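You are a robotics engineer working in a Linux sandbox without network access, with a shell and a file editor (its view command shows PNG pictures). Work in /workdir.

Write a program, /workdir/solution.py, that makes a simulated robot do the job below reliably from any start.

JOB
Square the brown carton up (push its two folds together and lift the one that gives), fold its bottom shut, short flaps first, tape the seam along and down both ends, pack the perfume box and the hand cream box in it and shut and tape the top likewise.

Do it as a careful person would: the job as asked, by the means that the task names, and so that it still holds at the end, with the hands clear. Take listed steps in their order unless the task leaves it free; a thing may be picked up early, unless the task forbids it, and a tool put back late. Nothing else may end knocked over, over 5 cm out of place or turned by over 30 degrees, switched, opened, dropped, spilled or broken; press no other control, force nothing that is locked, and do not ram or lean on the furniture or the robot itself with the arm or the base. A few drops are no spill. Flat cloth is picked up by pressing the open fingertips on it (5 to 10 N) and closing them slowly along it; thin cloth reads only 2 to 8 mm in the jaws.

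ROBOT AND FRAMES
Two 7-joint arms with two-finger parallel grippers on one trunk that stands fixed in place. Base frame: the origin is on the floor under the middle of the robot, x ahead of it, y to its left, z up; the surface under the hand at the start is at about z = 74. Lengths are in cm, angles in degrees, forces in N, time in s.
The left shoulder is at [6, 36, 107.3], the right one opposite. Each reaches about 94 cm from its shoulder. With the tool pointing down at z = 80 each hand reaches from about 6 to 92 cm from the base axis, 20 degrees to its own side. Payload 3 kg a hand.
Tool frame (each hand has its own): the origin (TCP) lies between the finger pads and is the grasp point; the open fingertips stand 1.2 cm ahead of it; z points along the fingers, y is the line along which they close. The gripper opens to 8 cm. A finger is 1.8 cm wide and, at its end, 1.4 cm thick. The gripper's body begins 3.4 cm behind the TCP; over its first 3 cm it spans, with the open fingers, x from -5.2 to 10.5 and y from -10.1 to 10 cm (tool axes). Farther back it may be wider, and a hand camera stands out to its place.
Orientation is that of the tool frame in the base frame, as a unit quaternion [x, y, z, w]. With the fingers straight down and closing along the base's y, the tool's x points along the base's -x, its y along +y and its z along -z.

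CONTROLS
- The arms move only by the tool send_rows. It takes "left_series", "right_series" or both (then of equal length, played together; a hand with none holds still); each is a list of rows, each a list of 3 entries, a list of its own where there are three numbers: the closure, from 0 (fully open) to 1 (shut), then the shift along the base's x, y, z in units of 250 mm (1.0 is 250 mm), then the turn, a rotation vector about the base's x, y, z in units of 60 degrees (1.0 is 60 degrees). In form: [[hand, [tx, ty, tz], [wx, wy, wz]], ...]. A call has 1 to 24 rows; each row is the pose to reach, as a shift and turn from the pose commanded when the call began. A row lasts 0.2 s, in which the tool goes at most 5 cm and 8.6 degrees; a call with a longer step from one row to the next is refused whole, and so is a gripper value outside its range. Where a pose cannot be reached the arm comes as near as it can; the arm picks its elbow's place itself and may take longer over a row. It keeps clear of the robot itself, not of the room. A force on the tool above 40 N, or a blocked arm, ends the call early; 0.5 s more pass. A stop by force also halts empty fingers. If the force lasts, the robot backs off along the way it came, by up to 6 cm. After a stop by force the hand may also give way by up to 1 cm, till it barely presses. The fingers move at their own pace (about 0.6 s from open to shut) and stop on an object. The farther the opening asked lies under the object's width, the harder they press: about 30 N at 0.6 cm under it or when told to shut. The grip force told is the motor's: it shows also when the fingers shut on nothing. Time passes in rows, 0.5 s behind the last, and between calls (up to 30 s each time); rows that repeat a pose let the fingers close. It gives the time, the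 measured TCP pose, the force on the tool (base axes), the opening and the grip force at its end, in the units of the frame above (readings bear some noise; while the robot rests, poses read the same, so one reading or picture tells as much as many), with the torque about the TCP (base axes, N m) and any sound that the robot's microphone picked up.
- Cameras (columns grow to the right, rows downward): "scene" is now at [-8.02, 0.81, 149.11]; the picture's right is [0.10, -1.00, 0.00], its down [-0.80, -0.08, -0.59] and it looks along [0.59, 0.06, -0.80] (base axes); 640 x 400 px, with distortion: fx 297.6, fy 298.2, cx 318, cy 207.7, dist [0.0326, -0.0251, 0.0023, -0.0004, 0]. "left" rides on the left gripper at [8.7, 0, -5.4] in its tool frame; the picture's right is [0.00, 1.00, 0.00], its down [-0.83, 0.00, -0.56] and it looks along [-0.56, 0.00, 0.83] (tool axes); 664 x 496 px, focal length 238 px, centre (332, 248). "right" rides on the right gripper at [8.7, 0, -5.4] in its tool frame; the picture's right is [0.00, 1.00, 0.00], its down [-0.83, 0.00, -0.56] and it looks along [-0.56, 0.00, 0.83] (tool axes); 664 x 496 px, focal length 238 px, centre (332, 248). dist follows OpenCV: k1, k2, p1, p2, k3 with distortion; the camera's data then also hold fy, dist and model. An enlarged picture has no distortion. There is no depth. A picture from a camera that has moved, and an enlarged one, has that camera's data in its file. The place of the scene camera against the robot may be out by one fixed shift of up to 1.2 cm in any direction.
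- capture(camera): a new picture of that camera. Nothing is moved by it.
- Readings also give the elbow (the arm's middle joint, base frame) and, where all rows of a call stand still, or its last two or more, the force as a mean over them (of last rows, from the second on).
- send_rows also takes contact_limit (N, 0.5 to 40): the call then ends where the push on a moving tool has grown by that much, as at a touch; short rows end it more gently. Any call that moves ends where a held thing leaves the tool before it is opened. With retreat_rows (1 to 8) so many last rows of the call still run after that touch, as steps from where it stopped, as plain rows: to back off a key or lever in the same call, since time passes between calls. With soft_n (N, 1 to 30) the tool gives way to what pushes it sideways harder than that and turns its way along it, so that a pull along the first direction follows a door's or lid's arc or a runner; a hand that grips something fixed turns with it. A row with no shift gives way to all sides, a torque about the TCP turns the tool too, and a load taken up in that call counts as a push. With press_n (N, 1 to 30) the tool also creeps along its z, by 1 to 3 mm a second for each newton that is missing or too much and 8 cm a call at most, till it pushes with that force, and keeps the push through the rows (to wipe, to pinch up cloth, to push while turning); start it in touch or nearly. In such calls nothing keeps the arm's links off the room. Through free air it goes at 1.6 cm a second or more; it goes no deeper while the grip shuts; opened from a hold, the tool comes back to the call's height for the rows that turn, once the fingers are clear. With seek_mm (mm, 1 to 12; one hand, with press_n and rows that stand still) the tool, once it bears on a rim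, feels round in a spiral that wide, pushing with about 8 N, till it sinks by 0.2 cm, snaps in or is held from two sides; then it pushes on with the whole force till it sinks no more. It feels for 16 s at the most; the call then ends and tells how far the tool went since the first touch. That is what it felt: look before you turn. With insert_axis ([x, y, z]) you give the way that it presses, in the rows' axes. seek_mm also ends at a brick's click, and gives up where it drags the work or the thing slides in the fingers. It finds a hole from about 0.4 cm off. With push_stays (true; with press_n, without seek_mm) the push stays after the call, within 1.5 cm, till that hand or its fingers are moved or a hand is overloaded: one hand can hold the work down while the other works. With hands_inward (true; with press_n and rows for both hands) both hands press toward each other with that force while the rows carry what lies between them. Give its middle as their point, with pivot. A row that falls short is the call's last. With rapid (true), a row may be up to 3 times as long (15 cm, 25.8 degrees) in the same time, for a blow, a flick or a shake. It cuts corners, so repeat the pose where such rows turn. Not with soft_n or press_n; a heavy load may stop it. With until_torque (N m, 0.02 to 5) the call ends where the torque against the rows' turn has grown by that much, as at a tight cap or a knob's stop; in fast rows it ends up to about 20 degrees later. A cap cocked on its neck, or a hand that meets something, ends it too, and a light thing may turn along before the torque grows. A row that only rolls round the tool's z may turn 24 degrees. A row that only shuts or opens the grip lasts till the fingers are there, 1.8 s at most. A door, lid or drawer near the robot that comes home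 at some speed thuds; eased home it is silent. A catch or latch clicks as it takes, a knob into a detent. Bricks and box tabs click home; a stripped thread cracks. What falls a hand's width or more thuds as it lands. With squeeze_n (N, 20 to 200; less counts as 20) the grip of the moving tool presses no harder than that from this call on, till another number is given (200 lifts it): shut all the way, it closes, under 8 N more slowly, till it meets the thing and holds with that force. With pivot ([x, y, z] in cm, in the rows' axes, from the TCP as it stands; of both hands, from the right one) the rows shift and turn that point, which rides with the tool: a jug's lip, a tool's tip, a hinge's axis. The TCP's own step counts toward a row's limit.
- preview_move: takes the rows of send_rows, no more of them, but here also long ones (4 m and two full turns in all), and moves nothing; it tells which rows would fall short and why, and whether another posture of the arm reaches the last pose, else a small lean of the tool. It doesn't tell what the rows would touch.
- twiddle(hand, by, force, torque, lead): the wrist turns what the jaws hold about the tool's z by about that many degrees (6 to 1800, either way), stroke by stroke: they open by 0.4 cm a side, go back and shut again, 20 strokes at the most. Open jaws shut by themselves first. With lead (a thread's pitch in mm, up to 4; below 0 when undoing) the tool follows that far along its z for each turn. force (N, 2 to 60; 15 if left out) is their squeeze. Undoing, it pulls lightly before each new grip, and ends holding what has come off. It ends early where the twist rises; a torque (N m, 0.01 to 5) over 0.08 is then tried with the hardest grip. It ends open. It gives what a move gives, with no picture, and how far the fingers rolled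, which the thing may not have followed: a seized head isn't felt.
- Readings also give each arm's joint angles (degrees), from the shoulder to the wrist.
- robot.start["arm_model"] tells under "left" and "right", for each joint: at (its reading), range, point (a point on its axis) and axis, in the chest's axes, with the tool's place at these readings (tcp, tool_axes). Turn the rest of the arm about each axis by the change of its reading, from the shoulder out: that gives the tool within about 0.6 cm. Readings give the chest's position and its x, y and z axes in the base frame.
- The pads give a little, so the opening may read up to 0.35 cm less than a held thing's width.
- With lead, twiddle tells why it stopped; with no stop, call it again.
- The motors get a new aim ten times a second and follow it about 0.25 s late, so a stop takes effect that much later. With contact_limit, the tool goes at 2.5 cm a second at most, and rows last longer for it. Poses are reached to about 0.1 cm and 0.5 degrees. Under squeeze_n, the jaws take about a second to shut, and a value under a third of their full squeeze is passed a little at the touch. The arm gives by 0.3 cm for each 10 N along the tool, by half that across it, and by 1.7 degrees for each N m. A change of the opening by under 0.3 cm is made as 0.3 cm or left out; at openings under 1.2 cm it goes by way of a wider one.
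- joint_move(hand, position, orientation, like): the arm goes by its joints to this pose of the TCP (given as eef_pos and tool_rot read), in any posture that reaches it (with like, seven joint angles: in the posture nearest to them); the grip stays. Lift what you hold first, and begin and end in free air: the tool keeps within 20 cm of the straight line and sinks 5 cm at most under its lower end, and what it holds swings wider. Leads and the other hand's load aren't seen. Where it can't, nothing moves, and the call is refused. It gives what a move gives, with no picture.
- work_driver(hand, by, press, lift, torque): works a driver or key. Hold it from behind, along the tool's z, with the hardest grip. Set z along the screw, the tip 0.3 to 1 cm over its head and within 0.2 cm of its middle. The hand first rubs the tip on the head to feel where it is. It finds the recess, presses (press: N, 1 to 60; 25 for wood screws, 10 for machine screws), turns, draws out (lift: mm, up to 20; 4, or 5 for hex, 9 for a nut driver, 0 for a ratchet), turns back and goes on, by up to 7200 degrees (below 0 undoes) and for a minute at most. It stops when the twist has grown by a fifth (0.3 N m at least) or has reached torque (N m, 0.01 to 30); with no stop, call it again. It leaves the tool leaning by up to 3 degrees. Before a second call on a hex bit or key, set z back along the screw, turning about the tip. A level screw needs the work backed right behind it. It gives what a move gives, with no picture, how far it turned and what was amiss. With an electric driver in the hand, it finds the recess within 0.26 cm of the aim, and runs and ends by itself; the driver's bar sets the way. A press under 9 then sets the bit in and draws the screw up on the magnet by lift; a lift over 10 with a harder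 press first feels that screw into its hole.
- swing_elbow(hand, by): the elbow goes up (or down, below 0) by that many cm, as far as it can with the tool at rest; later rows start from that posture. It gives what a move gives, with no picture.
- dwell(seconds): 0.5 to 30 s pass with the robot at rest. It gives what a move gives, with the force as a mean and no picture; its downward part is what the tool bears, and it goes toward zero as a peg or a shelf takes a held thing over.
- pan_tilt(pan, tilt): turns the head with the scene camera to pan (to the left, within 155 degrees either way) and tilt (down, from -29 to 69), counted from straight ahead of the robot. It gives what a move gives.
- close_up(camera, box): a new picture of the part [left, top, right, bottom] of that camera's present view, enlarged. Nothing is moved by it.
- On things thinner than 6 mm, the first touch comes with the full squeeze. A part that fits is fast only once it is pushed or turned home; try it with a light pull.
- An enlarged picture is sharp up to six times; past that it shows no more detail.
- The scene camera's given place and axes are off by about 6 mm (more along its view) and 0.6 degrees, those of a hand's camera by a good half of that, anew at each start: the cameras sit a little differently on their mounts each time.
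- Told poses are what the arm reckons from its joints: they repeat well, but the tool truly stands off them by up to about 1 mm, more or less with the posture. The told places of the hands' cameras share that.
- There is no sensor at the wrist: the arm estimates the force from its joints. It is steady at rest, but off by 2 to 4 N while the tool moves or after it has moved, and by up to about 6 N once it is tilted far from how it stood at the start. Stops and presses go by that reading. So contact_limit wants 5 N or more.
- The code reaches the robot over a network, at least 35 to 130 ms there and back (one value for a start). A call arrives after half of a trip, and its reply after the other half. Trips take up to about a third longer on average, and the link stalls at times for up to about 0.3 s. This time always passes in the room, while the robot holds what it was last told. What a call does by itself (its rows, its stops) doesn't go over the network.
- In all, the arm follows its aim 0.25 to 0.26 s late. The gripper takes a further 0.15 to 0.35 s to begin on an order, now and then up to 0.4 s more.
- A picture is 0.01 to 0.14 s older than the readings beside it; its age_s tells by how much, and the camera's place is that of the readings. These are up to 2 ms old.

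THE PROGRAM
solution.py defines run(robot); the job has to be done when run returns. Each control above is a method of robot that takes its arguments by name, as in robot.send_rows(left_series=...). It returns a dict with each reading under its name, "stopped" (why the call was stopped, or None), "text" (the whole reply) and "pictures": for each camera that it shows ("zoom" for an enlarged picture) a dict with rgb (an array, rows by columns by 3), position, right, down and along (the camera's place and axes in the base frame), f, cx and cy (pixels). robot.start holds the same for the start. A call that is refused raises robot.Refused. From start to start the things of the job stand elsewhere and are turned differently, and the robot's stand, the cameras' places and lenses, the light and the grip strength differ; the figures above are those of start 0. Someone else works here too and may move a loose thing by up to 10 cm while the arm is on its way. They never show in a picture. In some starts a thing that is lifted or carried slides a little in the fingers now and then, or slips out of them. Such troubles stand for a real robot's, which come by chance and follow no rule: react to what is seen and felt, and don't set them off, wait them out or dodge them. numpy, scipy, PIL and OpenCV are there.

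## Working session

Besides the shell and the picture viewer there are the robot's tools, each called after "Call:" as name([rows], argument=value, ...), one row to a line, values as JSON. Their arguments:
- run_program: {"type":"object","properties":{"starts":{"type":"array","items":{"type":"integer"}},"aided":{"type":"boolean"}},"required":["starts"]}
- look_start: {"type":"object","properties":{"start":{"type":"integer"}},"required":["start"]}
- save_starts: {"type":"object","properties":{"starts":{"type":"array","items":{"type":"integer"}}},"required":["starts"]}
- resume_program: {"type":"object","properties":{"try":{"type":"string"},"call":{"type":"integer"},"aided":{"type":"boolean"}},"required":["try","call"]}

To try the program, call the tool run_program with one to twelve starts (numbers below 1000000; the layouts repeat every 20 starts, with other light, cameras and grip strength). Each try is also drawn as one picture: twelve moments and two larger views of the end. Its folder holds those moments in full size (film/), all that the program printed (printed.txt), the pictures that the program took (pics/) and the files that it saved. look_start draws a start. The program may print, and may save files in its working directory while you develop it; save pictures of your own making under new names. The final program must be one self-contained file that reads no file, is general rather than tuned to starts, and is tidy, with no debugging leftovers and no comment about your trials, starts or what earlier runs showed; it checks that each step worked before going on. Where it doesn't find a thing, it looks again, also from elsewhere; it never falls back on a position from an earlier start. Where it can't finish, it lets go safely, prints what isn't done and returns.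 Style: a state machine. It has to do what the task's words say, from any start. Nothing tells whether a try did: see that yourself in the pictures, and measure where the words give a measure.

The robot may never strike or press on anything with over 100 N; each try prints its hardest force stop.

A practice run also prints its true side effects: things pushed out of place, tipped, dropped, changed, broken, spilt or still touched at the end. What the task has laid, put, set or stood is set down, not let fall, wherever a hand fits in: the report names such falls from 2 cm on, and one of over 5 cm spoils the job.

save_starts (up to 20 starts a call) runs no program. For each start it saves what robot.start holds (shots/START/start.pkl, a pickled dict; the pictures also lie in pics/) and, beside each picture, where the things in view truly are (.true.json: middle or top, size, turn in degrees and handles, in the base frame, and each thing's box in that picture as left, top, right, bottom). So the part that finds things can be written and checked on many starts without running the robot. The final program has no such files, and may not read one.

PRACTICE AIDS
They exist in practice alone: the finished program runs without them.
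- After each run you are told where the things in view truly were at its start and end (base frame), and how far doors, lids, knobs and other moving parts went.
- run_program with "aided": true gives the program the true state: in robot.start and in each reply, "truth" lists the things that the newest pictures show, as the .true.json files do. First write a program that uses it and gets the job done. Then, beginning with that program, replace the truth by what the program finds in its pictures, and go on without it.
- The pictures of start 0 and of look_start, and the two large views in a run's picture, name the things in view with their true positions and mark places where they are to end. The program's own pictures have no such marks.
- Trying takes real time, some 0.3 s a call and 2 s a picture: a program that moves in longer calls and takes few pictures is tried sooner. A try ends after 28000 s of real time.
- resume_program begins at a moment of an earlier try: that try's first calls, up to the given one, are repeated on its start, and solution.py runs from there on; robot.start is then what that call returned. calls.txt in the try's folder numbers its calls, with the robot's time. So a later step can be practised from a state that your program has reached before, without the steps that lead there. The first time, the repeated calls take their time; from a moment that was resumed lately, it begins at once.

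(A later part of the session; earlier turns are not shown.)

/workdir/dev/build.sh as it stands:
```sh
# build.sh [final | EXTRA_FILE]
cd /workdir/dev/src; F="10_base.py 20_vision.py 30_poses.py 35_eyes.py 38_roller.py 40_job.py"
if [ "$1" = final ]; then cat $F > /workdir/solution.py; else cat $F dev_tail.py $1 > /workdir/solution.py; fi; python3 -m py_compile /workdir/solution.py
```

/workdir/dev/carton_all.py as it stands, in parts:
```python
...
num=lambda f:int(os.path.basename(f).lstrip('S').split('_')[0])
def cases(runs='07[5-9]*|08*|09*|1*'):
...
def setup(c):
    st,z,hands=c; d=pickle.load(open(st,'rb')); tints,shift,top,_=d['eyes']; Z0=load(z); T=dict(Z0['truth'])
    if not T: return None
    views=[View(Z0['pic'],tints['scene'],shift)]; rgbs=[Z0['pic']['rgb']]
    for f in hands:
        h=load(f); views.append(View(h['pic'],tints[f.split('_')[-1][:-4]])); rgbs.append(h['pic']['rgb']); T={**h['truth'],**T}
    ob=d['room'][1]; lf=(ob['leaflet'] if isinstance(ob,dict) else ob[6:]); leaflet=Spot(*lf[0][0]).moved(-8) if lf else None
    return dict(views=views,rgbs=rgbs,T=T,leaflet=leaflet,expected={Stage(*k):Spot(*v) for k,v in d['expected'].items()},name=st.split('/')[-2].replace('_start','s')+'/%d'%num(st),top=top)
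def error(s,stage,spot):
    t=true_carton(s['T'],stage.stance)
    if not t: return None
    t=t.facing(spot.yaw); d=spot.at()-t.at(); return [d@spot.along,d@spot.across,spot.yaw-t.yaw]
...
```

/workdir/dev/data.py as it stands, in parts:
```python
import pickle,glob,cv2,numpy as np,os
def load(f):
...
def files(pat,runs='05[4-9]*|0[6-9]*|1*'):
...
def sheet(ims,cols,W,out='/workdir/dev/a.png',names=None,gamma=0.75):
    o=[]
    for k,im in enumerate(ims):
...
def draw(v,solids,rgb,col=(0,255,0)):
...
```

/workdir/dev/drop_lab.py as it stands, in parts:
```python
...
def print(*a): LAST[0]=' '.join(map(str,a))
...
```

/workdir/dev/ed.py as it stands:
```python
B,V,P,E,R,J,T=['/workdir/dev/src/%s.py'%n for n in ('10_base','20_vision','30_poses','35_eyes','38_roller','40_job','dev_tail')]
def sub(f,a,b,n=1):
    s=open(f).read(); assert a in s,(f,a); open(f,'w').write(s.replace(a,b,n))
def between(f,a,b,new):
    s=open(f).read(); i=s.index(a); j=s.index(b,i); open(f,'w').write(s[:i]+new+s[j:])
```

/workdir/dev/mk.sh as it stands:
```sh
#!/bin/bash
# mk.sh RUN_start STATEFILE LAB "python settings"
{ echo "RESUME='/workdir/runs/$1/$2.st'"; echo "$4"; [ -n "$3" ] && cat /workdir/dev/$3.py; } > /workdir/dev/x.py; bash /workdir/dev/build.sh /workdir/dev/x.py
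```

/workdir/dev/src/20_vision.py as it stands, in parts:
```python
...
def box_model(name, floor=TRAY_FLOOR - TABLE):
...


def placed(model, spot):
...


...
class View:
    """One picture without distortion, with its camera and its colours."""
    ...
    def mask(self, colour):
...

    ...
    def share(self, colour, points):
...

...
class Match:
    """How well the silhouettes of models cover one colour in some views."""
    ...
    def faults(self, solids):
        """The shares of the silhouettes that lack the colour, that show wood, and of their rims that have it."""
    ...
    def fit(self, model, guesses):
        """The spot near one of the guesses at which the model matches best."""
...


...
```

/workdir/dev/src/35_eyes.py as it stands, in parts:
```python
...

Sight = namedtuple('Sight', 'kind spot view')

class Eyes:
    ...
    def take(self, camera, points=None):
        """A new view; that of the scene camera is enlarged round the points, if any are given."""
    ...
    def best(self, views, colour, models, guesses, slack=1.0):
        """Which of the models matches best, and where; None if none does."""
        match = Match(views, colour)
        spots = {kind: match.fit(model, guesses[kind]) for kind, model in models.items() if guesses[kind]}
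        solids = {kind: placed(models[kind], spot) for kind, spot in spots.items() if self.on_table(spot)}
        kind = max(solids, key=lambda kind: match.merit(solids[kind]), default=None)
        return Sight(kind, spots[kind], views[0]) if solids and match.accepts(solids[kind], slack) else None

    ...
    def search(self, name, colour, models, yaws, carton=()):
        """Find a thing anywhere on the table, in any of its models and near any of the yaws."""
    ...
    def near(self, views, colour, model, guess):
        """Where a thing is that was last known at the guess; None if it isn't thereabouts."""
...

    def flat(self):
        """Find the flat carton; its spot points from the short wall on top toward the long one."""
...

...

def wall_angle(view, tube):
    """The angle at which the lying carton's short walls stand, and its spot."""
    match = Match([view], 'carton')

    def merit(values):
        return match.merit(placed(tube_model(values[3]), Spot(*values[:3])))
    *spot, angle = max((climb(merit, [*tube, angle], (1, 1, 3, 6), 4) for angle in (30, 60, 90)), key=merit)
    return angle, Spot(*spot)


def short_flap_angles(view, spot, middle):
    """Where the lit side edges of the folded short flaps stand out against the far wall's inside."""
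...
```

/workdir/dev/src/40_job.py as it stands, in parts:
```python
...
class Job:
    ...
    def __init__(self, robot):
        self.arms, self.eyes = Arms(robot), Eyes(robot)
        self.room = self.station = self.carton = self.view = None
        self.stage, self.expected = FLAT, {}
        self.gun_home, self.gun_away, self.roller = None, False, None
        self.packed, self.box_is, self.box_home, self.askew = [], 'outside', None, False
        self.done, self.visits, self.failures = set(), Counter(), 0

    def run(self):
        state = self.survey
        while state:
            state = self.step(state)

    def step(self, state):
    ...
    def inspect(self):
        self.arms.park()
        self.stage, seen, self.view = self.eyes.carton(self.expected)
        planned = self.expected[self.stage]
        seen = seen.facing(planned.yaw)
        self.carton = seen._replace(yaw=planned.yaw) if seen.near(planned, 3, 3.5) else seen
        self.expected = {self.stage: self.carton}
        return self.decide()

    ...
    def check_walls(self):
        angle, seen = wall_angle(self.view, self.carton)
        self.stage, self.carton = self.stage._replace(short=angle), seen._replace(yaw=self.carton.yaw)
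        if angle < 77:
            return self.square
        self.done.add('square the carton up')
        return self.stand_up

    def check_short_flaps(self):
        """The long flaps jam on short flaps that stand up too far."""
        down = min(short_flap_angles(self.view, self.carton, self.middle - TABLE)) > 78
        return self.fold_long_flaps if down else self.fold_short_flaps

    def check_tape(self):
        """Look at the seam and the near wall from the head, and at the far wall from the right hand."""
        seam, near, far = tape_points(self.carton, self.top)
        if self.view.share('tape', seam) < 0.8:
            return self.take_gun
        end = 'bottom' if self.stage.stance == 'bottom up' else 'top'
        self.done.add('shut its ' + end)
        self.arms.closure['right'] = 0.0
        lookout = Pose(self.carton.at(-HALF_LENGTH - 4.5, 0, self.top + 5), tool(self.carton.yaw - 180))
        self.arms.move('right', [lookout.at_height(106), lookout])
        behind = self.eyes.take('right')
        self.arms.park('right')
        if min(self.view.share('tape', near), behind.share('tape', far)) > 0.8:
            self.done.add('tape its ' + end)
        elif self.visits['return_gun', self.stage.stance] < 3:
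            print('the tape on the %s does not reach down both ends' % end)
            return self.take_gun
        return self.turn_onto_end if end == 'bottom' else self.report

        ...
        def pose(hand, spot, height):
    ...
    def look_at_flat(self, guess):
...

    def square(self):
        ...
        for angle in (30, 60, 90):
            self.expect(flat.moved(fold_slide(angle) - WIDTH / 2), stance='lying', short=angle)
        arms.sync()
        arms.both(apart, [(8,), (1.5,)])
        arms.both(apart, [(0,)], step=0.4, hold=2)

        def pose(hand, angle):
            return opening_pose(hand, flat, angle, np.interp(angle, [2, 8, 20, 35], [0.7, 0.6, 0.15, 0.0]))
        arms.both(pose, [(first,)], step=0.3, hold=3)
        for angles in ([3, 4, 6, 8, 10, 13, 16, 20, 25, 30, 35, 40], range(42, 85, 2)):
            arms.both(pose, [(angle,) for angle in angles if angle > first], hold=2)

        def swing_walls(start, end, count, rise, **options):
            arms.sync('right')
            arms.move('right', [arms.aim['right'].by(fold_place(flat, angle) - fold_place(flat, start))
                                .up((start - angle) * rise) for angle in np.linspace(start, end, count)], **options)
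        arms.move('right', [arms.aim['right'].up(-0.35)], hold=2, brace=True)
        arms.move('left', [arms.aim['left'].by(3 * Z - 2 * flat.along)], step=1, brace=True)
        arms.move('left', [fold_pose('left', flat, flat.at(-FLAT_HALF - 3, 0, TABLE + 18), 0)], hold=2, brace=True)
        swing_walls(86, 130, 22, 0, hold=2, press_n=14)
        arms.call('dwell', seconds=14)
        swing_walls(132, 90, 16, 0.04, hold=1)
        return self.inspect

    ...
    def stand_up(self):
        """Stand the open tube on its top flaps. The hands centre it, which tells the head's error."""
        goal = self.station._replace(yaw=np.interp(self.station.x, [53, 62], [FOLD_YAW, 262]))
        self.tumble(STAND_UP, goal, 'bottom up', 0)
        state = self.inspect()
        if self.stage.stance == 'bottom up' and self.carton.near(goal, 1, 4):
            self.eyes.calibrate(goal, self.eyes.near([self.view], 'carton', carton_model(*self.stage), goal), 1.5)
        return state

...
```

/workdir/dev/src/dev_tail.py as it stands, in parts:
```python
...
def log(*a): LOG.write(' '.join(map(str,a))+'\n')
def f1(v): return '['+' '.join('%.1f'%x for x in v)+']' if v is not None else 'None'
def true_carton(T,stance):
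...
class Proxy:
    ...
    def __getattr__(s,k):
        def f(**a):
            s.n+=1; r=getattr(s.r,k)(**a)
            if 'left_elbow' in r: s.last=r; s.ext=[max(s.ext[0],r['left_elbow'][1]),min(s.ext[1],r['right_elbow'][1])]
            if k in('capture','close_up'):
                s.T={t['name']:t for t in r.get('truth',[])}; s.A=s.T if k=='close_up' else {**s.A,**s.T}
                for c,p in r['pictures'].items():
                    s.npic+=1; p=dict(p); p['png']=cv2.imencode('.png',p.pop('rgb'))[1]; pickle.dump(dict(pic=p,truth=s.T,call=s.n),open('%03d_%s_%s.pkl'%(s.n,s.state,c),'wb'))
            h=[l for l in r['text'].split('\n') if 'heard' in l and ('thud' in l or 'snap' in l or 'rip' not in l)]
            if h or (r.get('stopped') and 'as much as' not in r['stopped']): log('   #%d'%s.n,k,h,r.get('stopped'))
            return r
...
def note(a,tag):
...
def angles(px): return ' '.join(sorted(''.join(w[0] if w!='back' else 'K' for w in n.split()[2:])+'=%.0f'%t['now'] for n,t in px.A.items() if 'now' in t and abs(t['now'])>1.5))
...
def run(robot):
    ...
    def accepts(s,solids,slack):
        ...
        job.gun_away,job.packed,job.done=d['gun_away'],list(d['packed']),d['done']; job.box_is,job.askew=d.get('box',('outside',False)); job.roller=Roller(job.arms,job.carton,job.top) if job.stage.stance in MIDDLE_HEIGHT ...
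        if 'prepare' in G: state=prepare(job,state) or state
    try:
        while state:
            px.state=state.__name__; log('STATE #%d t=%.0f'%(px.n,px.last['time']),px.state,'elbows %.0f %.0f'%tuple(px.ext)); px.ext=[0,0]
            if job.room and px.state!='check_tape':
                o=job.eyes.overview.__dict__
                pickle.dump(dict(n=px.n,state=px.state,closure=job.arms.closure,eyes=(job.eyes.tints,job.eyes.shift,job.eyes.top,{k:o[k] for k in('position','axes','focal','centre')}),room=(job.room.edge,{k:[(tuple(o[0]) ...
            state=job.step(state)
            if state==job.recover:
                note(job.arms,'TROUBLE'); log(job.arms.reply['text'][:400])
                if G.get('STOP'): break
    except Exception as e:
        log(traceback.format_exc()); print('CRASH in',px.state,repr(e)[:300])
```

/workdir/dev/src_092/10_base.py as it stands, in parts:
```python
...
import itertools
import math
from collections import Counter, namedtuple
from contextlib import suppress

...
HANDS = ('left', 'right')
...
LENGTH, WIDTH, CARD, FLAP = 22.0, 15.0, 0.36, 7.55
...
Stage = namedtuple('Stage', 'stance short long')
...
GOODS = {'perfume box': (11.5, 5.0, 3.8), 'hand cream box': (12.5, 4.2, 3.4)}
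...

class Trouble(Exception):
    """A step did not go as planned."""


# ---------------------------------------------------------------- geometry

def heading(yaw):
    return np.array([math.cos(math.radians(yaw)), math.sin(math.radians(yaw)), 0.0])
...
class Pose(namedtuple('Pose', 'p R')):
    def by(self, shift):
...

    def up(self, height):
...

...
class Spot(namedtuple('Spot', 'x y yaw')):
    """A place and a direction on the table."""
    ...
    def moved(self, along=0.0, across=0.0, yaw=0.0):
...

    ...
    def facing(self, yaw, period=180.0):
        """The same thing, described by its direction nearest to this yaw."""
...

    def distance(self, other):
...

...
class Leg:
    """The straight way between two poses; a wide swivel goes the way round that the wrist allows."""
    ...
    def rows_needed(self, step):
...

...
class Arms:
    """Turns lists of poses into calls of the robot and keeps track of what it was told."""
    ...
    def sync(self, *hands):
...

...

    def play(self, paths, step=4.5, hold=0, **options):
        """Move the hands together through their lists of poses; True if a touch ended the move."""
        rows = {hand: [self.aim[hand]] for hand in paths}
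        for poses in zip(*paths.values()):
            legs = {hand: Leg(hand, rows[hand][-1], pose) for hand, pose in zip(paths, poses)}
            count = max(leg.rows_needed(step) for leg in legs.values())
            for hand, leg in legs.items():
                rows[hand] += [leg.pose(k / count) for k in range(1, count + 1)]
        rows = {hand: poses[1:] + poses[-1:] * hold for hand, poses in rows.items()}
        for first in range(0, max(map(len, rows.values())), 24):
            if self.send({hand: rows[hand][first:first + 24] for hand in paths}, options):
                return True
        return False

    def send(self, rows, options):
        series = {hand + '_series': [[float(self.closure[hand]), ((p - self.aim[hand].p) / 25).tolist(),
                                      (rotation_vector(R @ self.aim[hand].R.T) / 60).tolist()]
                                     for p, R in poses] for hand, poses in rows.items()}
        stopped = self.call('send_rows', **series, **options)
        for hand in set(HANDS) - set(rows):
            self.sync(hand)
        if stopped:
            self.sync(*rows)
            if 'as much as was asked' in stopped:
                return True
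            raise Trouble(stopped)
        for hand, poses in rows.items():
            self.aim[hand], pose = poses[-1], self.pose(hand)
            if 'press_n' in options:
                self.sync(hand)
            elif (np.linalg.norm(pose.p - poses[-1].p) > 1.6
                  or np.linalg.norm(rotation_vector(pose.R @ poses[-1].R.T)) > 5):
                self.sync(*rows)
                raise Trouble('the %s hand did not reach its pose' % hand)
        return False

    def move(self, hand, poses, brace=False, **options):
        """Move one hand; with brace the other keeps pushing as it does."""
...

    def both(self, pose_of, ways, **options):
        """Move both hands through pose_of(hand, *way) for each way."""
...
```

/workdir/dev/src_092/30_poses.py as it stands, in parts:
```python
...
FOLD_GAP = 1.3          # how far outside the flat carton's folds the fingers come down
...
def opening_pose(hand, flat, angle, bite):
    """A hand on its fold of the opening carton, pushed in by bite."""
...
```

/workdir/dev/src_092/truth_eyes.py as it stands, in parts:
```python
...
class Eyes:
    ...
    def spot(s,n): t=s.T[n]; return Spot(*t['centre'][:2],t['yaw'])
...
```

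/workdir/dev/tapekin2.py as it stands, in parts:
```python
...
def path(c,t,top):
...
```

```bash
cd /workdir && cat > dev/t10.py <<'E'
exec(open('/workdir/dev/carton_all.py').read())
ims=[];names=[]
for st in sorted(glob.glob('/workdir/runs/09*/S*_check_box.st')):
    d=pickle.load(open(st,'rb')); f=[g for g in glob.glob(os.path.dirname(st)+'/*_check_box_left.pkl') if num(g)==num(st)+2]
    if not f: continue
    h=load(f[0]); v=View(h['pic'],d['eyes'][0]['left']); name=list(GOODS)[len(d['packed'])]; floor=CARD+sum(GOODS[n][2] for n in d['packed'])
    place=Spot(*d['carton']).moved(yaw=-270); model=box_model(name,floor); m=Match([v],name); sp=m.fit(model,[place]); fl=m.faults(placed(model,sp))
    ok=m.accepts(placed(model,sp),1.7) and sp.near(place,2,15)
    print(st[14:-13],name[:4],'%.1f %.1f'%(sp.distance(place),sp.yaw-place.yaw),np.round(fl,2),'' if ok else 'ASKEW')
    if '118' in st or '109' in st: ims+=[draw(v,placed(model,sp),h['pic']['rgb']),(v.mask(name)*255).astype('uint8')]; names+=[st[14:],'']
sheet(ims,4,330,names=names)
E
python3 dev/t10.py
```

```text
091_start12/S186 perf 0.5 -0.5 [0.1  0.   0.16] 
091_start12/S208 hand 0.5 1.0 [0.04 0.   0.21] 
092_start1/S201 perf 0.3 0.2 [0.03 0.   0.15] 
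092_start1/S223 hand 0.2 -1.0 [0.05 0.   0.08] 
092_start14/S206 perf 0.4 -1.5 [0.14 0.   0.2 ] 
092_start14/S229 hand 1.1 0.0 [0.11 0.01 0.29] 
092_start19/S268 perf 0.5 0.5 [0.14 0.   0.12] 
092_start19/S290 hand 0.3 1.0 [0.14 0.01 0.1 ] 
092_start6/S193 perf 0.4 1.0 [0.16 0.   0.14] 
092_start6/S215 hand 1.1 -1.0 [0.15 0.   0.16] 
093_start100/S196 perf 0.5 1.0 [0.14 0.   0.18] 
093_start100/S218 hand 0.8 -0.5 [0.13 0.01 0.2 ] 
093_start102/S196 perf 0.3 -0.5 [0.15 0.   0.11] 
093_start102/S218 hand 0.5 -1.2 [0.07 0.   0.13] 
093_start103/S299 perf 0.4 1.2 [0.25 0.   0.17] 
093_start103/S321 hand 1.6 -0.5 [0.16 0.01 0.25] 
093_start107/S194 perf 0.3 -0.8 [0.09 0.   0.1 ] 
093_start107/S217 hand 0.4 0.5 [0.07 0.   0.1 ] 
094_start104/S221 perf 0.1 -0.2 [0.05 0.   0.14] 
094_start104/S246 hand 0.2 -1.0 [0.08 0.   0.12] 
094_start108/S201 perf 0.3 -1.0 [0.08 0.   0.22] 
094_start108/S225 hand 0.8 0.0 [0.12 0.   0.19] 
094_start109/S214 perf 0.6 0.8 [0.11 0.   0.23] 
094_start109/S238 hand 0.4 -1.0 [0.08 0.   0.11] 
094_start118/S216 perf 0.4 -1.8 [0.23 0.   0.34] 
094_start118/S240 hand 2.9 -0.8 [0.19 0.   0.29] ASKEW
```

View /workdir/dev/a.png

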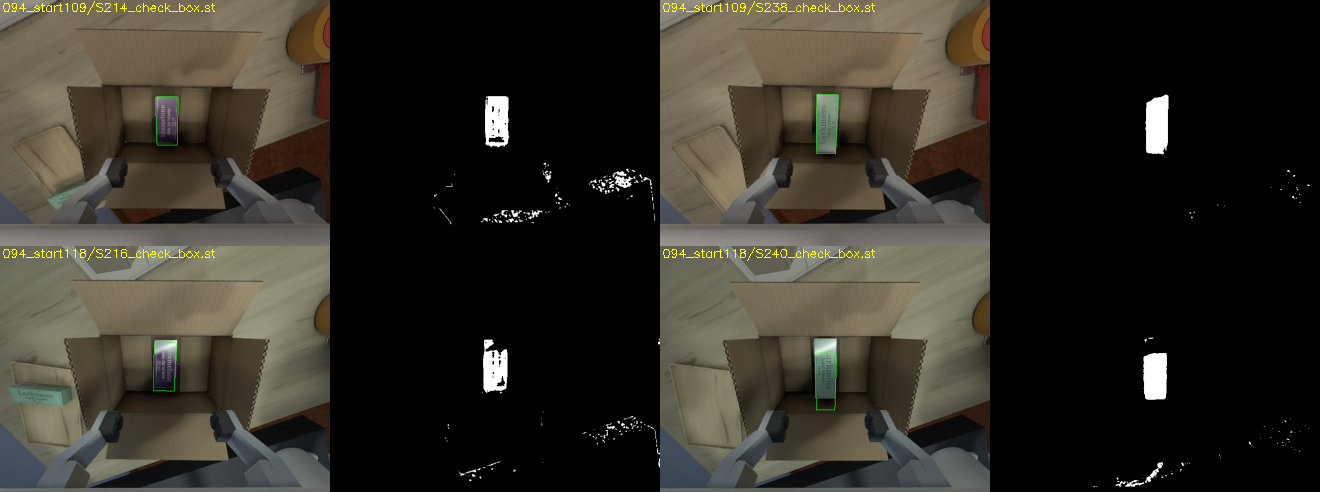

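```bash
cd /workdir
python3 - <<'E'
exec(open('dev/ed.py').read())
sub(T,"            h=[l for l in r['text']","""            if k in('send_rows','dwell') and max(np.linalg.norm(r[x+'_wrist_force']) for x in HANDS)>globals().get('FMIN',17): log('   FORCE #%d %s'%(s.n,s.state),' '.join('%s %.0f %s'%(x[0],np.linalg.norm(r[x+'_wrist_force']),f1(r[x+'_wrist_force'])) for x in HANDS))
            h=[l for l in r['text']""")
sub(T,"            state=job.step(state)\n","            if px.state in G.get('UNTIL',()) and px.n>N0: break\n            state=job.step(state)\n")
sub(T,"    try:\n        while state:","    N0=px.n\n    try:\n        while state:")
E
cat > dev/square_lab.py <<'E'
def prepare(job,state):
    arms=job.arms; flat=job.carton; arms.closure=dict.fromkeys(HANDS,1.0)
    def apart(hand,lift): return opening_pose(hand,flat,2,-FOLD_GAP).up(lift)
    arms.both(apart,[(20,),(8,)]); flat=job.look_at_flat(flat); arms.sync()
    arms.both(apart,[(8,),(1.5,)]); arms.both(apart,[(0,)],step=.4,hold=2); note(arms,'free')
    for bite in (-.3,0,.15,.3,.4,.5,.6):
        arms.both(lambda h:opening_pose(h,flat,2,bite),[()],step=.3,hold=3); note(arms,'bite %.2f'%bite)
    arms.both(lambda h:opening_pose(h,flat,2,LABBITE),[()],step=.3,hold=3)
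    for a in (3,4,6,8,13,20,35,46,60,72,84):
        arms.both(lambda h:opening_pose(h,flat,a,np.interp(a,[2,8,20,35],[LABBITE,LABBITE*.85,.15,0])),[()],step=.7,hold=2); note(arms,'angle %d'%a); job.eyes.take('left'); log('      ',angles(job.eyes.robot))
    for k in range(3):
        arms.move('right',[arms.aim['right'].up(-.12)],hold=2,brace=True); note(arms,'down')
    arms.move('left', [arms.aim['left'].by(3 * Z - 2 * flat.along)], step=1, brace=True); note(arms,'left off')
    raise SystemExit
E
bash dev/mk.sh 094_start103 S30_square square_lab "LABBITE=.45"
```

```text
(no output)
```

Call:
resume_program(try="094_start103", call=30, aided=true)

```text
start 103: the program ran to its end; ended at 76 s after 40 calls; force stops 0; side effects: parcel right is still touched; parcel back is still touched; picture: runs/095_start103/film.png
truly, at the start (base frame, cm): brown carton middle [45.5, -8.5, 74.2], turned -90.0 degrees; perfume box middle [49.5, 28.8, 76.4], turned -154.0 degrees; brown carton inside top [41.2, -8.5, 81.8], turned -90.0 degrees; hand cream box middle [55.3, 18.2, 76.2], turned -149.0 degrees; brown carton back top flap middle [54.1, -23.5, 75.1], turned to 0.0 degrees (shut 90.0, open 0.0); wooden tray middle [52.4, 23.5, 74.6], turned -61.0 degrees; brown carton back wall middle [45.5, -23.5, 75.1], turned to 178.0 degrees (shut 90.0, open 0.0); brown carton front top flap middle [54.1, -8.5, 74.2], turned to 0.0 degrees (shut 90.0, open 0.0); brown carton left top flap middle [53.7, -5.0, 74.8], turned to 0.0 degrees (shut 90.0, open 0.0); carton leaflet middle [85.5, -16.0, 87.3], turned -90.0 degrees; brown carton back bottom flap middle [36.8, -23.5, 75.1], turned to 0.0 degrees (shut 90.0, open 0.0); brown carton left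 wall middle [45.5, -5.0, 74.8], turned to 2.0 degrees (shut 90.0, open 0.0); red tape gun middle [47.6, -46.9, 76.9], turned 0.0 degrees; brown carton front bottom flap middle [36.8, -8.5, 74.2], turned to 0.0 degrees (shut 90.0, open 0.0); brown carton left bottom flap middle [37.2, -5.0, 74.8], turned to 0.0 degrees (shut 90.0, open 0.0)
truly, at the end (base frame, cm): brown carton middle [53.2, -17.9, 74.2], turned -111.0 degrees; perfume box middle [49.5, 28.8, 76.4], turned -154.0 degrees; hand cream box middle [55.3, 18.2, 76.2], turned -149.0 degrees; brown carton left wall middle [56.8, -8.2, 81.8], turned to 83.6 degrees (shut 90.0, open 0.0); brown carton right wall middle [48.9, -29.1, 81.8], turned to 83.6 degrees (shut 90.0, open 0.0); brown carton left top flap middle [64.5, -11.1, 81.8], turned to 0.0 degrees (shut 90.0, open 0.0); brown carton left bottom flap middle [49.1, -5.3, 81.8], turned to 0.4 degrees (shut 90.0, open 0.0); brown carton back wall middle [52.6, -19.4, 89.5], turned to 96.4 degrees (shut 90.0, open 0.0); brown carton right bottom flap middle [41.2, -26.2, 81.8], turned to -0.0 degrees (shut 90.0, open 0.0); brown carton back top flap middle [60.7, -22.4, 89.5], turned to 0.0 degrees (shut 90.0, open 0.0); brown carton back bottom flap middle [44.5, -16.3, 89.5], turned to 0.0 degrees (shut 90.0, open 0.0); brown carton front top flap middle [61.2, -20.9, 74.2], turned to 0.0 degrees (shut 90.0, open 0.0); brown carton front bottom flap middle [45.1, -14.8, 74.2], turned to 0.0 degrees (shut 90.0, open 0.0); red tape gun middle [47.6, -46.9, 76.9], turned 0.0 degrees; carton leaflet middle [85.5, -16.0, 87.3], turned -90.0 degrees; wooden tray middle [52.4, 23.5, 74.6], turned -61.0 degrees
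truly, parts that move: brown carton back top flap turns from 90 (shut) to 0 (open) degrees: 0 at the start, 0 to 0 on the way, 0 at the end; brown carton back wall turns from 90 (shut) to 0 (open) degrees: 178 at the start, 96.2 to 178 on the way, 96.4 at the end; brown carton front top flap turns from 90 (shut) to 0 (open) degrees: 0 at the start, 0 to 0 on the way, 0 at the end; brown carton left top flap turns from 90 (shut) to 0 (open) degrees: 0 at the start, 0 to 0 on the way, 0 at the end; brown carton back bottom flap turns from 90 (shut) to 0 (open) degrees: 0 at the start, 0 to 0 on the way, 0 at the end; brown carton left wall turns from 90 (shut) to 0 (open) degrees: 2 at the start, 2 to 83.8 on the way, 83.6 at the end; brown carton front bottom flap turns from 90 (shut) to 0 (open) degrees: 0 at the start, 0 to 0 on the way, 0 at the end; brown carton left bottom flap turns from 90 (shut) to 0 (open) degrees: 0 at the start, 0 to 0.4 on the way, 0.4 at the end
```

```bash
cd /workdir && cat > dev/nl.sh <<'E'
# nl.sh RUN START : note lines, short
grep -v "FORCE" /workdir/runs/$1_start$2/log.txt | sed -E 's/ J\[[^]]*\]//g; s/ g[0-9]+//g; s/ \| r/ | r/; s/ l \[[^]]*\]/ l/; s/ r \[[^]]*\]/ r/' | awk '/^       /{printf "%s\n",$0; next}{printf "\n%s",$0}' | grep -v '^$' | cut -c1-${3:-190}
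E
bash dev/nl.sh 095 103
```

```text
    from_hands carton [54.5 -14.6 249.5] guess [54.6 -14.9 250.8] err(al -0.40 ac 0.14 yaw -0.5) (0.2s)
   free l e[-0.0 0.0 0.1] F[0.7 -0.6 0.3] w0.00 | r e[-0.0 0.0 0.0] F[-0.5 0.9 0.7] w0.00
   bite -0.30 l e[0.0 0.0 0.0] F[0.2 0.0 -0.1] w0.00 | r e[-0.0 -0.0 0.0] F[0.0 1.0 -0.2] w0.00
   bite 0.00 l e[0.0 -0.0 0.0] F[-0.1 0.1 -0.4] w0.00 | r e[-0.1 -0.0 0.0] F[0.3 1.0 -0.5] w0.00
   bite 0.15 l e[0.0 0.1 0.0] F[1.0 2.6 -0.2] w0.00 | r e[-0.1 -0.1 0.0] F[-0.8 -2.5 -0.3] w0.00
   bite 0.30 l e[0.1 0.3 0.0] F[2.4 5.8 -0.2] w0.00 | r e[-0.2 -0.2 -0.0] F[-1.8 -5.6 -0.3] w0.00
   bite 0.40 l e[0.2 0.4 0.0] F[3.0 7.1 -0.2] w0.00 | r e[-0.1 -0.3 -0.1] F[-2.3 -6.9 -0.4] w0.00
   bite 0.50 l e[0.2 0.5 0.0] F[4.1 9.5 0.0] w0.00 | r e[-0.2 -0.4 -0.0] F[-3.2 -8.1 -0.1] w0.00
   bite 0.60 l e[0.3 0.6 0.0] F[4.1 9.8 0.1] w0.00 | r e[-0.2 -0.5 -0.1] F[-3.9 -10.0 0.3] w0.00
   angle 3 l e[0.2 0.4 0.0] F[3.4 8.5 0.0] w0.00 | r e[-0.1 -0.3 -0.0] F[-2.0 -7.6 -0.1] w0.00       Kw=178 lw=2 rw=2
   angle 4 l e[0.2 0.4 0.0] F[3.4 8.4 0.0] w0.00 | r e[-0.2 -0.3 -0.0] F[-2.0 -7.4 -0.6] w0.00       Kw=177 lw=3 rw=2
   angle 6 l e[0.1 0.4 0.0] F[3.3 8.5 0.1] w0.00 | r e[-0.1 -0.3 -0.1] F[-1.7 -6.8 -0.8] w0.00       Kw=176 lw=4 rw=2
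   angle 8 l e[0.2 0.4 0.0] F[2.9 7.1 -0.1] w0.00 | r e[-0.2 -0.3 -0.0] F[-1.5 -6.9 -0.3] w0.00       Kw=176 lw=4 rw=2
   angle 13 l e[0.2 0.4 0.1] F[2.5 7.0 0.1] w0.00 | r e[-0.1 -0.3 -0.0] F[-2.2 -6.6 -1.0] w0.00       Kw=176 lw=4 rw=2
   angle 20 l e[0.2 0.4 0.1] F[3.1 7.7 0.2] w0.00 | r e[-0.2 -0.3 -0.0] F[-2.6 -7.9 -0.5] w0.00       Kw=175 lw=5 rw=2
   angle 35 l e[0.1 0.2 0.0] F[2.2 4.7 -0.3] w0.00 | r e[-0.1 -0.2 -0.0] F[-3.2 -4.6 0.1] w0.00       Kw=149 lw=31 rw=2
   angle 46 l e[0.1 0.2 -0.1] F[1.5 3.7 -1.4] w0.00 | r e[-0.1 -0.1 -0.0] F[-0.9 -2.8 -0.5] w0.00       Kw=133 lw=47 rw=2
   angle 60 l e[0.1 0.2 -0.0] F[0.3 4.0 -2.5] w0.00 | r e[0.0 -0.1 0.1] F[-0.4 -1.8 2.7] w0.00       Kw=118 lw=62 rw=2
   angle 72 l e[0.0 0.1 0.1] F[1.0 4.1 0.1] w0.00 | r e[-0.0 -0.1 0.1] F[-0.8 0.0 2.6] w0.00       Kw=108 lw=72 rw=2
   angle 84 l e[0.1 0.3 0.0] F[1.6 8.5 -2.7] w0.00 | r e[-0.0 -0.2 0.1] F[-4.0 -5.1 4.0] w0.00       Kw=96 lw=84 rw=2
   down l e[0.1 0.3 0.0] F[1.8 8.6 -2.8] w0.00 | r e[-0.0 -0.2 0.3] F[-4.1 -5.9 7.1] w0.00
   down l e[0.2 0.3 0.0] F[1.9 8.9 -2.8] w0.00 | r e[0.0 -0.2 0.4] F[-4.2 -6.1 9.2] w0.00
   down l e[0.1 0.3 0.0] F[1.8 8.7 -2.8] w0.00 | r e[0.0 -0.2 0.5] F[-4.2 -6.5 10.9] w0.00
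   left off l e[-0.0 -0.0 -0.0] F[-0.7 0.8 -1.3] w0.00 | r e[0.1 -0.1 0.5] F[-2.9 -2.7 10.7] w0.00
```

```bash
cd /workdir && ls runs/094_start103/film/ && python3 - <<'E'
import sys; sys.path.insert(0,'/workdir/dev')
from data import *
fs=sorted(glob.glob('runs/094_start103/film/*.png'))[1:11]
ims=[cv2.imread(f)[...,::-1] for f in fs]; print(ims[0].shape)
h,w=ims[0].shape[:2]
sheet([i[int(h*.2):int(h*.85),int(w*.25):int(w*.8)] for i in ims],5,300,names=[os.path.basename(f) for f in fs])
E
sed -n 51,64p runs/094_start103/calls.txt | tr '\n' ';'
```

```text
00_0s.png
01_20s.png
02_35s.png
03_58s.png
04_78s.png
05_110s.png
06_122s.png
07_144s.png
08_190s.png
09_234s.png
10_264s.png
11_299s.png
(400, 640, 3)
51 67.1 s capture;52 73.1 s send_rows;53 74.4 s send_rows;54 76.2 s send_rows;55 78.3 s send_rows;56 79.9 s send_rows;57 85.3 s send_rows;58 86.4 s send_rows;59 87.8 s send_rows;60 89.8 s send_rows;61 95.1 s send_rows;62 109.7 s dwell;63 113.6 s send_rows;64 116.0 s send_rows;
```

View /workdir/dev/a.png

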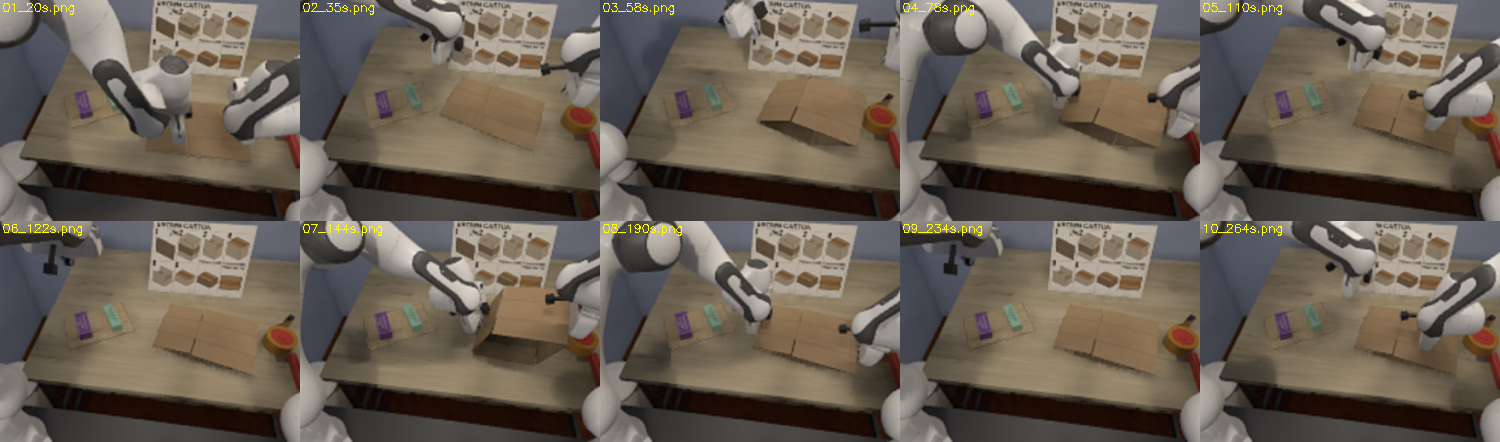

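```bash
cd /workdir && python3 - <<'E'
exec(open('dev/ed.py').read())
sub(E,"Sight = namedtuple('Sight', 'kind spot view')","Sight = namedtuple('Sight', 'kind spot views')")
sub(E,"Sight(kind, spots[kind], views[0])","Sight(kind, spots[kind], views)")
sub(E,"def wall_angle(view, tube):","def wall_angle(views, tube):")
sub(E,"    match = Match([view], 'carton')\n\n    def merit","    match = Match(views, 'carton')\n\n    def merit")
sub(E,"(1, 1, 3, 6), 4) for angle in (30, 60, 90))","(1, 1, 3, 6), 5) for angle in (15, 50, 90))")
sub(J,"self.carton = self.view = None","self.carton = self.views = None")
sub(J,"self.stage, seen, self.view =","self.stage, seen, self.views =")
sub(J,"wall_angle(self.view,","wall_angle(self.views,")
sub(J,"short_flap_angles(self.view,","short_flap_angles(self.views[0],")
sub(J,"self.view.share('tape', seam)","self.views[0].share('tape', seam)")
sub(J,"self.view.share('tape', near)","self.views[0].share('tape', near)")
sub(J,"self.eyes.near([self.view], 'carton'","self.eyes.near(self.views[:1], 'carton'")
E
cat > dev/t11.py <<'E'
exec(open('/workdir/dev/carton_all.py').read())
import time
def job(c):
    s=setup(c)
    if not s: return []
    T=s['T']; w=T.get('brown carton left wall') or T.get('brown carton right wall')
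    if not any(k.stance=='lying' for k in s['expected']) or any(k.stance=='bottom up' for k in s['expected']) or not w or w['now']<3: return []
    t=true_carton(T,'lying')
    if not t: return []
    t=t.facing(255).moved(.8,.3,1); out=[]
    for vs in (s['views'][:1],s['views']):
        a,sp=wall_angle(vs,t); out.append('%.1f %s'%(a-w['now'],np.round(error(s,Stage('lying',0,0),sp),1)))
    return [(w['now'],s['name'],*out)]
with Pool(2) as p: R=sum(p.map(job,[c for c in cases('09*') if c[2]]),[])
for r in sorted(R): print(*r)
E
python3 dev/t11.py
```

```text
8.8 094s103/63 -2.8 [-0.1 -0.1  1.8] -1.9 [0.  0.2 0.8]
9.0 094s103/99 -3.2 [-0.1 -0.1  1.6] -1.5 [0.  0.1 0.4]
9.1 094s103/117 -3.1 [-0.  -0.   1.4] -2.0 [-0.   0.2  0.4]
9.1 094s103/81 -3.0 [-0.1 -0.1  1.8] -1.8 [0.  0.1 0.4]
32.0 094s103/45 -3.4 [0.7 0.1 1.4] -1.6 [0.7 0.1 0.2]
89.4 092s14/45 -0.5 [ 0.3 -0.2 -0.7] -1.5 [ 0.1 -0.3 -0.9]
89.7 093s100/45 0.4 [ 0.3 -0.2  1.2] -1.5 [-0.1 -0.4  1. ]
90.2 094s118/61 4.3 [ 1.9 10.8 -0.3] -0.6 [ 0.6  0.  -1.4]
90.4 093s118/54 8.2 [ 2.7 11.  -2.2] 0.5 [ 0.7 -0.  -1.4]
90.5 094s104/64 3.2 [ 1.   0.8 -2.6] -2.6 [-0.1  0.5 -0.7]
91.0 093s104/64 3.9 [ 1.4  0.7 -4.1] -2.5 [-0.   0.5 -1.4]
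91.7 094s108/45 2.0 [-0.3 -0.2  0.6] 1.8 [-0.3 -0.4  0.6]
92.0 093s102/45 1.1 [ 0.2  0.3 -0.3] 1.0 [ 0.2  0.3 -0.1]
92.6 093s103/45 2.7 [ 0.5 -0.3 -0.3] 2.3 [ 0.5 -0.2 -0.5]
92.6 093s107/45 0.8 [ 0.1  0.1 -0.3] -0.3 [-0.2 -0.  -0.5]
92.6 094s109/57 0.4 [0.1 0.1 0.4] -1.3 [-0.1 -0.2  0.6]
92.7 092s1/45 1.0 [0.3 0.5 0.6] 0.3 [ 0.2  0.4 -0.1]
92.7 092s19/45 0.7 [-0.  -0.1 -0.9] 0.8 [ 0.  -0.1 -0.3]
92.7 092s6/45 -1.5 [-0.  -0.   1.4] -0.1 [0.4 0.  1.2]
92.7 094s105/45 0.3 [-0.3  0.9  1. ] -2.2 [-0.4 -0.2 -0.9]
```

```bash
cd /workdir && python3 - <<'E'
exec(open('dev/ed.py').read())
sub(B,"import math\n","import math\nimport re\n")
sub(B,'''class Trouble(Exception):
    """A step did not go as planned."""
''','''class Trouble(Exception):
    """A step did not go as planned."""


class Jolt(Trouble):
    """A move was stopped by the force on a hand."""
''')
between(B,"    def play(","    def send(",'''    def play(self, paths, step=4.5, hold=0, jolts=0, **options):
        """Move the hands together through their lists of poses; True if a touch ended the move.

        So many jolts are forgiven: the move goes on from the row in which it was stopped.
        """
        rows = {hand: [self.aim[hand]] for hand in paths}
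        for poses in zip(*paths.values()):
            legs = {hand: Leg(hand, rows[hand][-1], pose) for hand, pose in zip(paths, poses)}
            count = max(leg.rows_needed(step) for leg in legs.values())
            for hand, leg in legs.items():
                rows[hand] += [leg.pose(k / count) for k in range(1, count + 1)]
        rows = {hand: poses[1:] + poses[-1:] * hold for hand, poses in rows.items()}
        while any(rows.values()):
            try:
                if self.send({hand: poses[:24] for hand, poses in rows.items()}, options):
                    return True
                played = 24
            except Jolt as jolt:
                row = re.search(r'row (\\d+)', str(jolt))
                if not (jolts and row):
                    raise
                jolts, played = jolts - 1, int(row[1]) - 1
            rows = {hand: poses[played:] for hand, poses in rows.items()}
        return False

''')
sub(B,"            raise Trouble(stopped)","            raise (Jolt if 'passed its limit' in stopped else Trouble)(stopped)")
sub(J,"arms.both(pose, [(first,)], step=0.3, hold=3)","arms.both(pose, [(first,)], step=0.3, hold=3, jolts=1)")
sub(J,"for angle in angles if angle > first], hold=2)","for angle in angles if angle > first], hold=2, jolts=1)")
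sub(J,"arms.aim['right'].up(-0.35)], hold=2, brace=True)","arms.aim['right'].up(-0.35)], hold=2, brace=True, jolts=1)")
sub(E,'''    """The angle at which the lying carton's short walls stand, and its spot."""''','''    """The angle at which the lying carton's short walls stand, and its spot.

    The table shows through the open ends, which makes the outline match 2 degrees too low.
    """''')
sub(E,"    return angle, Spot(*spot)\n","    return angle + 2, Spot(*spot)\n")
E
cat > dev/note_lab.py <<'E'
def prepare(job,state):
    old=Arms.play
    def play(s,*a,**k):
        r=old(s,*a,**k)
        if job.eyes.robot.state in NOTE: note(s,'#%d'%job.eyes.robot.n)
        return r
    Arms.play=play
E
bash dev/mk.sh 094_start103 S63_inspect note_lab "NOTE=['square']; UNTIL=['stand_up']"
```

```text
(no output)
```

Call:
resume_program(try="094_start103", call=63, aided=true)

```text
start 103: the program ran to its end; ended at 178 s after 24 calls; force stops 1, the hardest at 40 N; side effects: none; picture: runs/096_start103/film.png
truly, at the start (base frame, cm): brown carton middle [45.5, -8.5, 74.2], turned -90.0 degrees; perfume box middle [49.5, 28.8, 76.4], turned -154.0 degrees; brown carton inside top [41.2, -8.5, 81.8], turned -90.0 degrees; hand cream box middle [55.3, 18.2, 76.2], turned -149.0 degrees; brown carton back top flap middle [54.1, -23.5, 75.1], turned to 0.0 degrees (shut 90.0, open 0.0); wooden tray middle [52.4, 23.5, 74.6], turned -61.0 degrees; brown carton back wall middle [45.5, -23.5, 75.1], turned to 178.0 degrees (shut 90.0, open 0.0); brown carton front top flap middle [54.1, -8.5, 74.2], turned to 0.0 degrees (shut 90.0, open 0.0); brown carton left top flap middle [53.7, -5.0, 74.8], turned to 0.0 degrees (shut 90.0, open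 0.0); carton leaflet middle [85.5, -16.0, 87.3], turned -90.0 degrees; brown carton back bottom flap middle [36.8, -23.5, 75.1], turned to 0.0 degrees (shut 90.0, open 0.0); brown carton left wall middle [45.5, -5.0, 74.8], turned to 2.0 degrees (shut 90.0, open 0.0); red tape gun middle [47.6, -46.9, 76.9], turned 0.0 degrees; brown carton front bottom flap middle [36.8, -8.5, 74.2], turned to 0.0 degrees (shut 90.0, open 0.0); brown carton left bottom flap middle [37.2, -5.0, 74.8], turned to 0.0 degrees (shut 90.0, open 0.0)
truly, at the end (base frame, cm): brown carton middle [50.5, -24.5, 74.2], turned -104.0 degrees; perfume box middle [49.5, 28.8, 76.4], turned -154.0 degrees; hand cream box middle [55.3, 18.2, 76.2], turned -149.0 degrees; brown carton back wall middle [50.6, -24.2, 89.5], turned to 89.2 degrees (shut 90.0, open 0.0); brown carton right wall middle [47.8, -35.2, 81.9], turned to 90.8 degrees (shut 90.0, open 0.0); brown carton back bottom flap middle [42.2, -22.1, 89.5], turned to 0.2 degrees (shut 90.0, open 0.0); brown carton back top flap middle [59.0, -26.4, 89.6], turned to -0.4 degrees (shut 90.0, open 0.0); brown carton right bottom flap middle [39.8, -33.1, 81.9], turned to 0.5 degrees (shut 90.0, open 0.0); brown carton right top flap middle [55.8, -37.2, 81.9], turned to 1.0 degrees (shut 90.0, open 0.0); red tape gun middle [47.6, -47.5, 76.9], turned 0.0 degrees; wooden tray middle [52.4, 23.5, 74.6], turned -61.0 degrees; brown carton front bottom flap middle [42.2, -22.3, 74.2], turned to 1.1 degrees (shut 90.0, open 0.0); brown carton left wall middle [53.3, -13.5, 81.9], turned to 90.8 degrees (shut 90.0, open 0.0); brown carton left bottom flap middle [45.3, -11.4, 81.9], turned to -0.8 degrees (shut 90.0, open 0.0); brown carton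 left top flap middle [61.3, -15.5, 81.9], turned to 0.0 degrees (shut 90.0, open 0.0)
truly, parts that move: brown carton back top flap turns from 90 (shut) to 0 (open) degrees: 0 at the start, -0.5 to 0.1 on the way, -0.4 at the end; brown carton back wall turns from 90 (shut) to 0 (open) degrees: 178 at the start, 46.2 to 178 on the way, 89.2 at the end; brown carton front top flap turns from 90 (shut) to 0 (open) degrees: 0 at the start, 0 to 0.6 on the way, 0.5 at the end; brown carton left top flap turns from 90 (shut) to 0 (open) degrees: 0 at the start, 0 to 0 on the way, 0 at the end; brown carton back bottom flap turns from 90 (shut) to 0 (open) degrees: 0 at the start, 0 to 0.2 on the way, 0.2 at the end; brown carton left wall turns from 90 (shut) to 0 (open) degrees: 2 at the start, 2 to 133.8 on the way, 90.8 at the end; brown carton front bottom flap turns from 90 (shut) to 0 (open) degrees: 0 at the start, 0 to 1.2 on the way, 1.1 at the end; brown carton left bottom flap turns from 90 (shut) to 0 (open) degrees: 0 at the start, -0.8 to 0.4 on the way, -0.8 at the end
```

```bash
cd /workdir && bash dev/nl.sh 096 103 170 | head -40
```

```text
STATE #63 t=114 inspect elbows 0 0
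    MARGIN #69 True 0.14 0.13 0.20 slack 1.0
    jury {'lying/30/0': 100.0, 'lying/60/0': 73.8, 'lying/90/0': 54.5}
    carton ('lying', 30, 0) [53.5 -14.1 256.0] planned [54.0 -15.7 251.0] err(al 1.07 ac 0.06 yaw 1.0) Kw=171 rw=9 (1.2s)
STATE #69 t=122 check_walls elbows 31 -32
    wall_angle 10 [53.8 -12.9 255.8] (0.9s)
STATE #69 t=122 square elbows 0 0
   #70 l e[-0.0 -0.0 0.0] F[0.1 0.4 -0.1] w0.00 | r e[-0.0 0.1 0.0] F[-0.6 -1.0 0.6] w0.00
   #71 l e[0.0 0.0 -0.0] F[-0.3 0.8 -0.9] w0.00 | r e[-0.1 -0.1 -0.1] F[-1.4 0.8 -0.3] w0.00
   #72 l e[-0.0 0.0 -0.0] F[0.1 0.8 0.1] w0.00 | r e[-0.0 -0.1 -0.0] F[-0.9 1.6 -0.3] w0.00
   #73 l e[0.2 0.5 -0.0] F[1.4 11.6 1.0] w0.00 | r e[-0.1 -0.5 0.0] F[-4.5 -10.9 2.2] w0.00
   #74 l e[0.0 0.1 -0.0] F[0.1 3.5 -0.8] w0.00 | r e[-0.0 -0.1 0.0] F[-1.1 -3.5 0.9] w0.00
   #75 l e[0.2 0.2 -0.0] F[-0.4 6.9 -0.5] w0.00 | r e[0.0 -0.2 0.2] F[-0.3 -5.0 4.9] w0.00
   #76 l e[0.1 0.2 -0.0] F[-0.5 6.5 -0.6] w0.00 | r e[0.0 -0.3 0.5] F[-3.3 -5.0 14.2] w0.00
   #77 l e[-0.0 0.0 -0.1] F[-0.8 1.1 -0.7] w0.00 | r e[0.1 -0.2 0.5] F[-0.8 -2.3 14.0] w0.03
   #78 l e[-0.1 0.1 0.0] F[-0.4 1.0 -0.3] w0.00 | r e[0.1 -0.2 0.5] F[-1.4 -2.4 13.9] w0.00
   #79 l e[0.0 0.0 0.0] F[-0.4 1.0 -0.2] w0.00 | r e[0.0 0.0 0.0] F[-0.6 1.7 4.1] w0.00
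   #81 l e[0.0 0.0 0.0] F[-0.3 0.9 0.1] w0.00 | r e[-0.1 -0.0 -0.1] F[0.1 1.5 -2.3] w0.00
STATE #81 t=170 inspect elbows 30 -43
    jury {'lying/30/0': 78.2, 'lying/60/0': 80.7, 'lying/90/0': 100.0}
    carton ('lying', 90, 0) [50.7 -24.6 256.8] planned [51.2 -23.6 256.0] err(al 0.05 ac 0.24 yaw 0.8) Kw=89 lw=91 rw=91 (1.3s)
STATE #87 t=178 check_walls elbows 32 -32
    wall_angle 91 [50.7 -24.5 256.6] (0.8s)
STATE #87 t=178 stand_up elbows 0 0
```

```bash
cd /workdir && tail -8 runs/094_start105/log.txt | cut -c1-250; python3 - <<'E'
import sys; sys.path.insert(0,'/workdir/dev')
from data import *
fs=sorted(glob.glob('runs/094_start105/film/*.png'))
ims=[cv2.imread(f)[...,::-1] for f in (fs[6],fs[7],fs[-1])]
sheet(ims,3,480,names=[os.path.basename(f) for f in (fs[6],fs[7],fs[-1])])
E
```

```text
left_joint angles: [-7.5, -34.8, 21.0, 148.3, 12.0, 55.1, 4.9]
left_elbow: [-5.21, 31.49, 137.59]
right_eef_pos: [27.78, -42.11, 97.75]
right_tool_rot: [-0.423, 0.906, 0.001, 0.0]
right_wris
STATE #276 t=543 recover elbows 31 -62
STATE #276 t=543 give_up elbows 0 0
STATE #283 t=552 report elbows 32 -61
```

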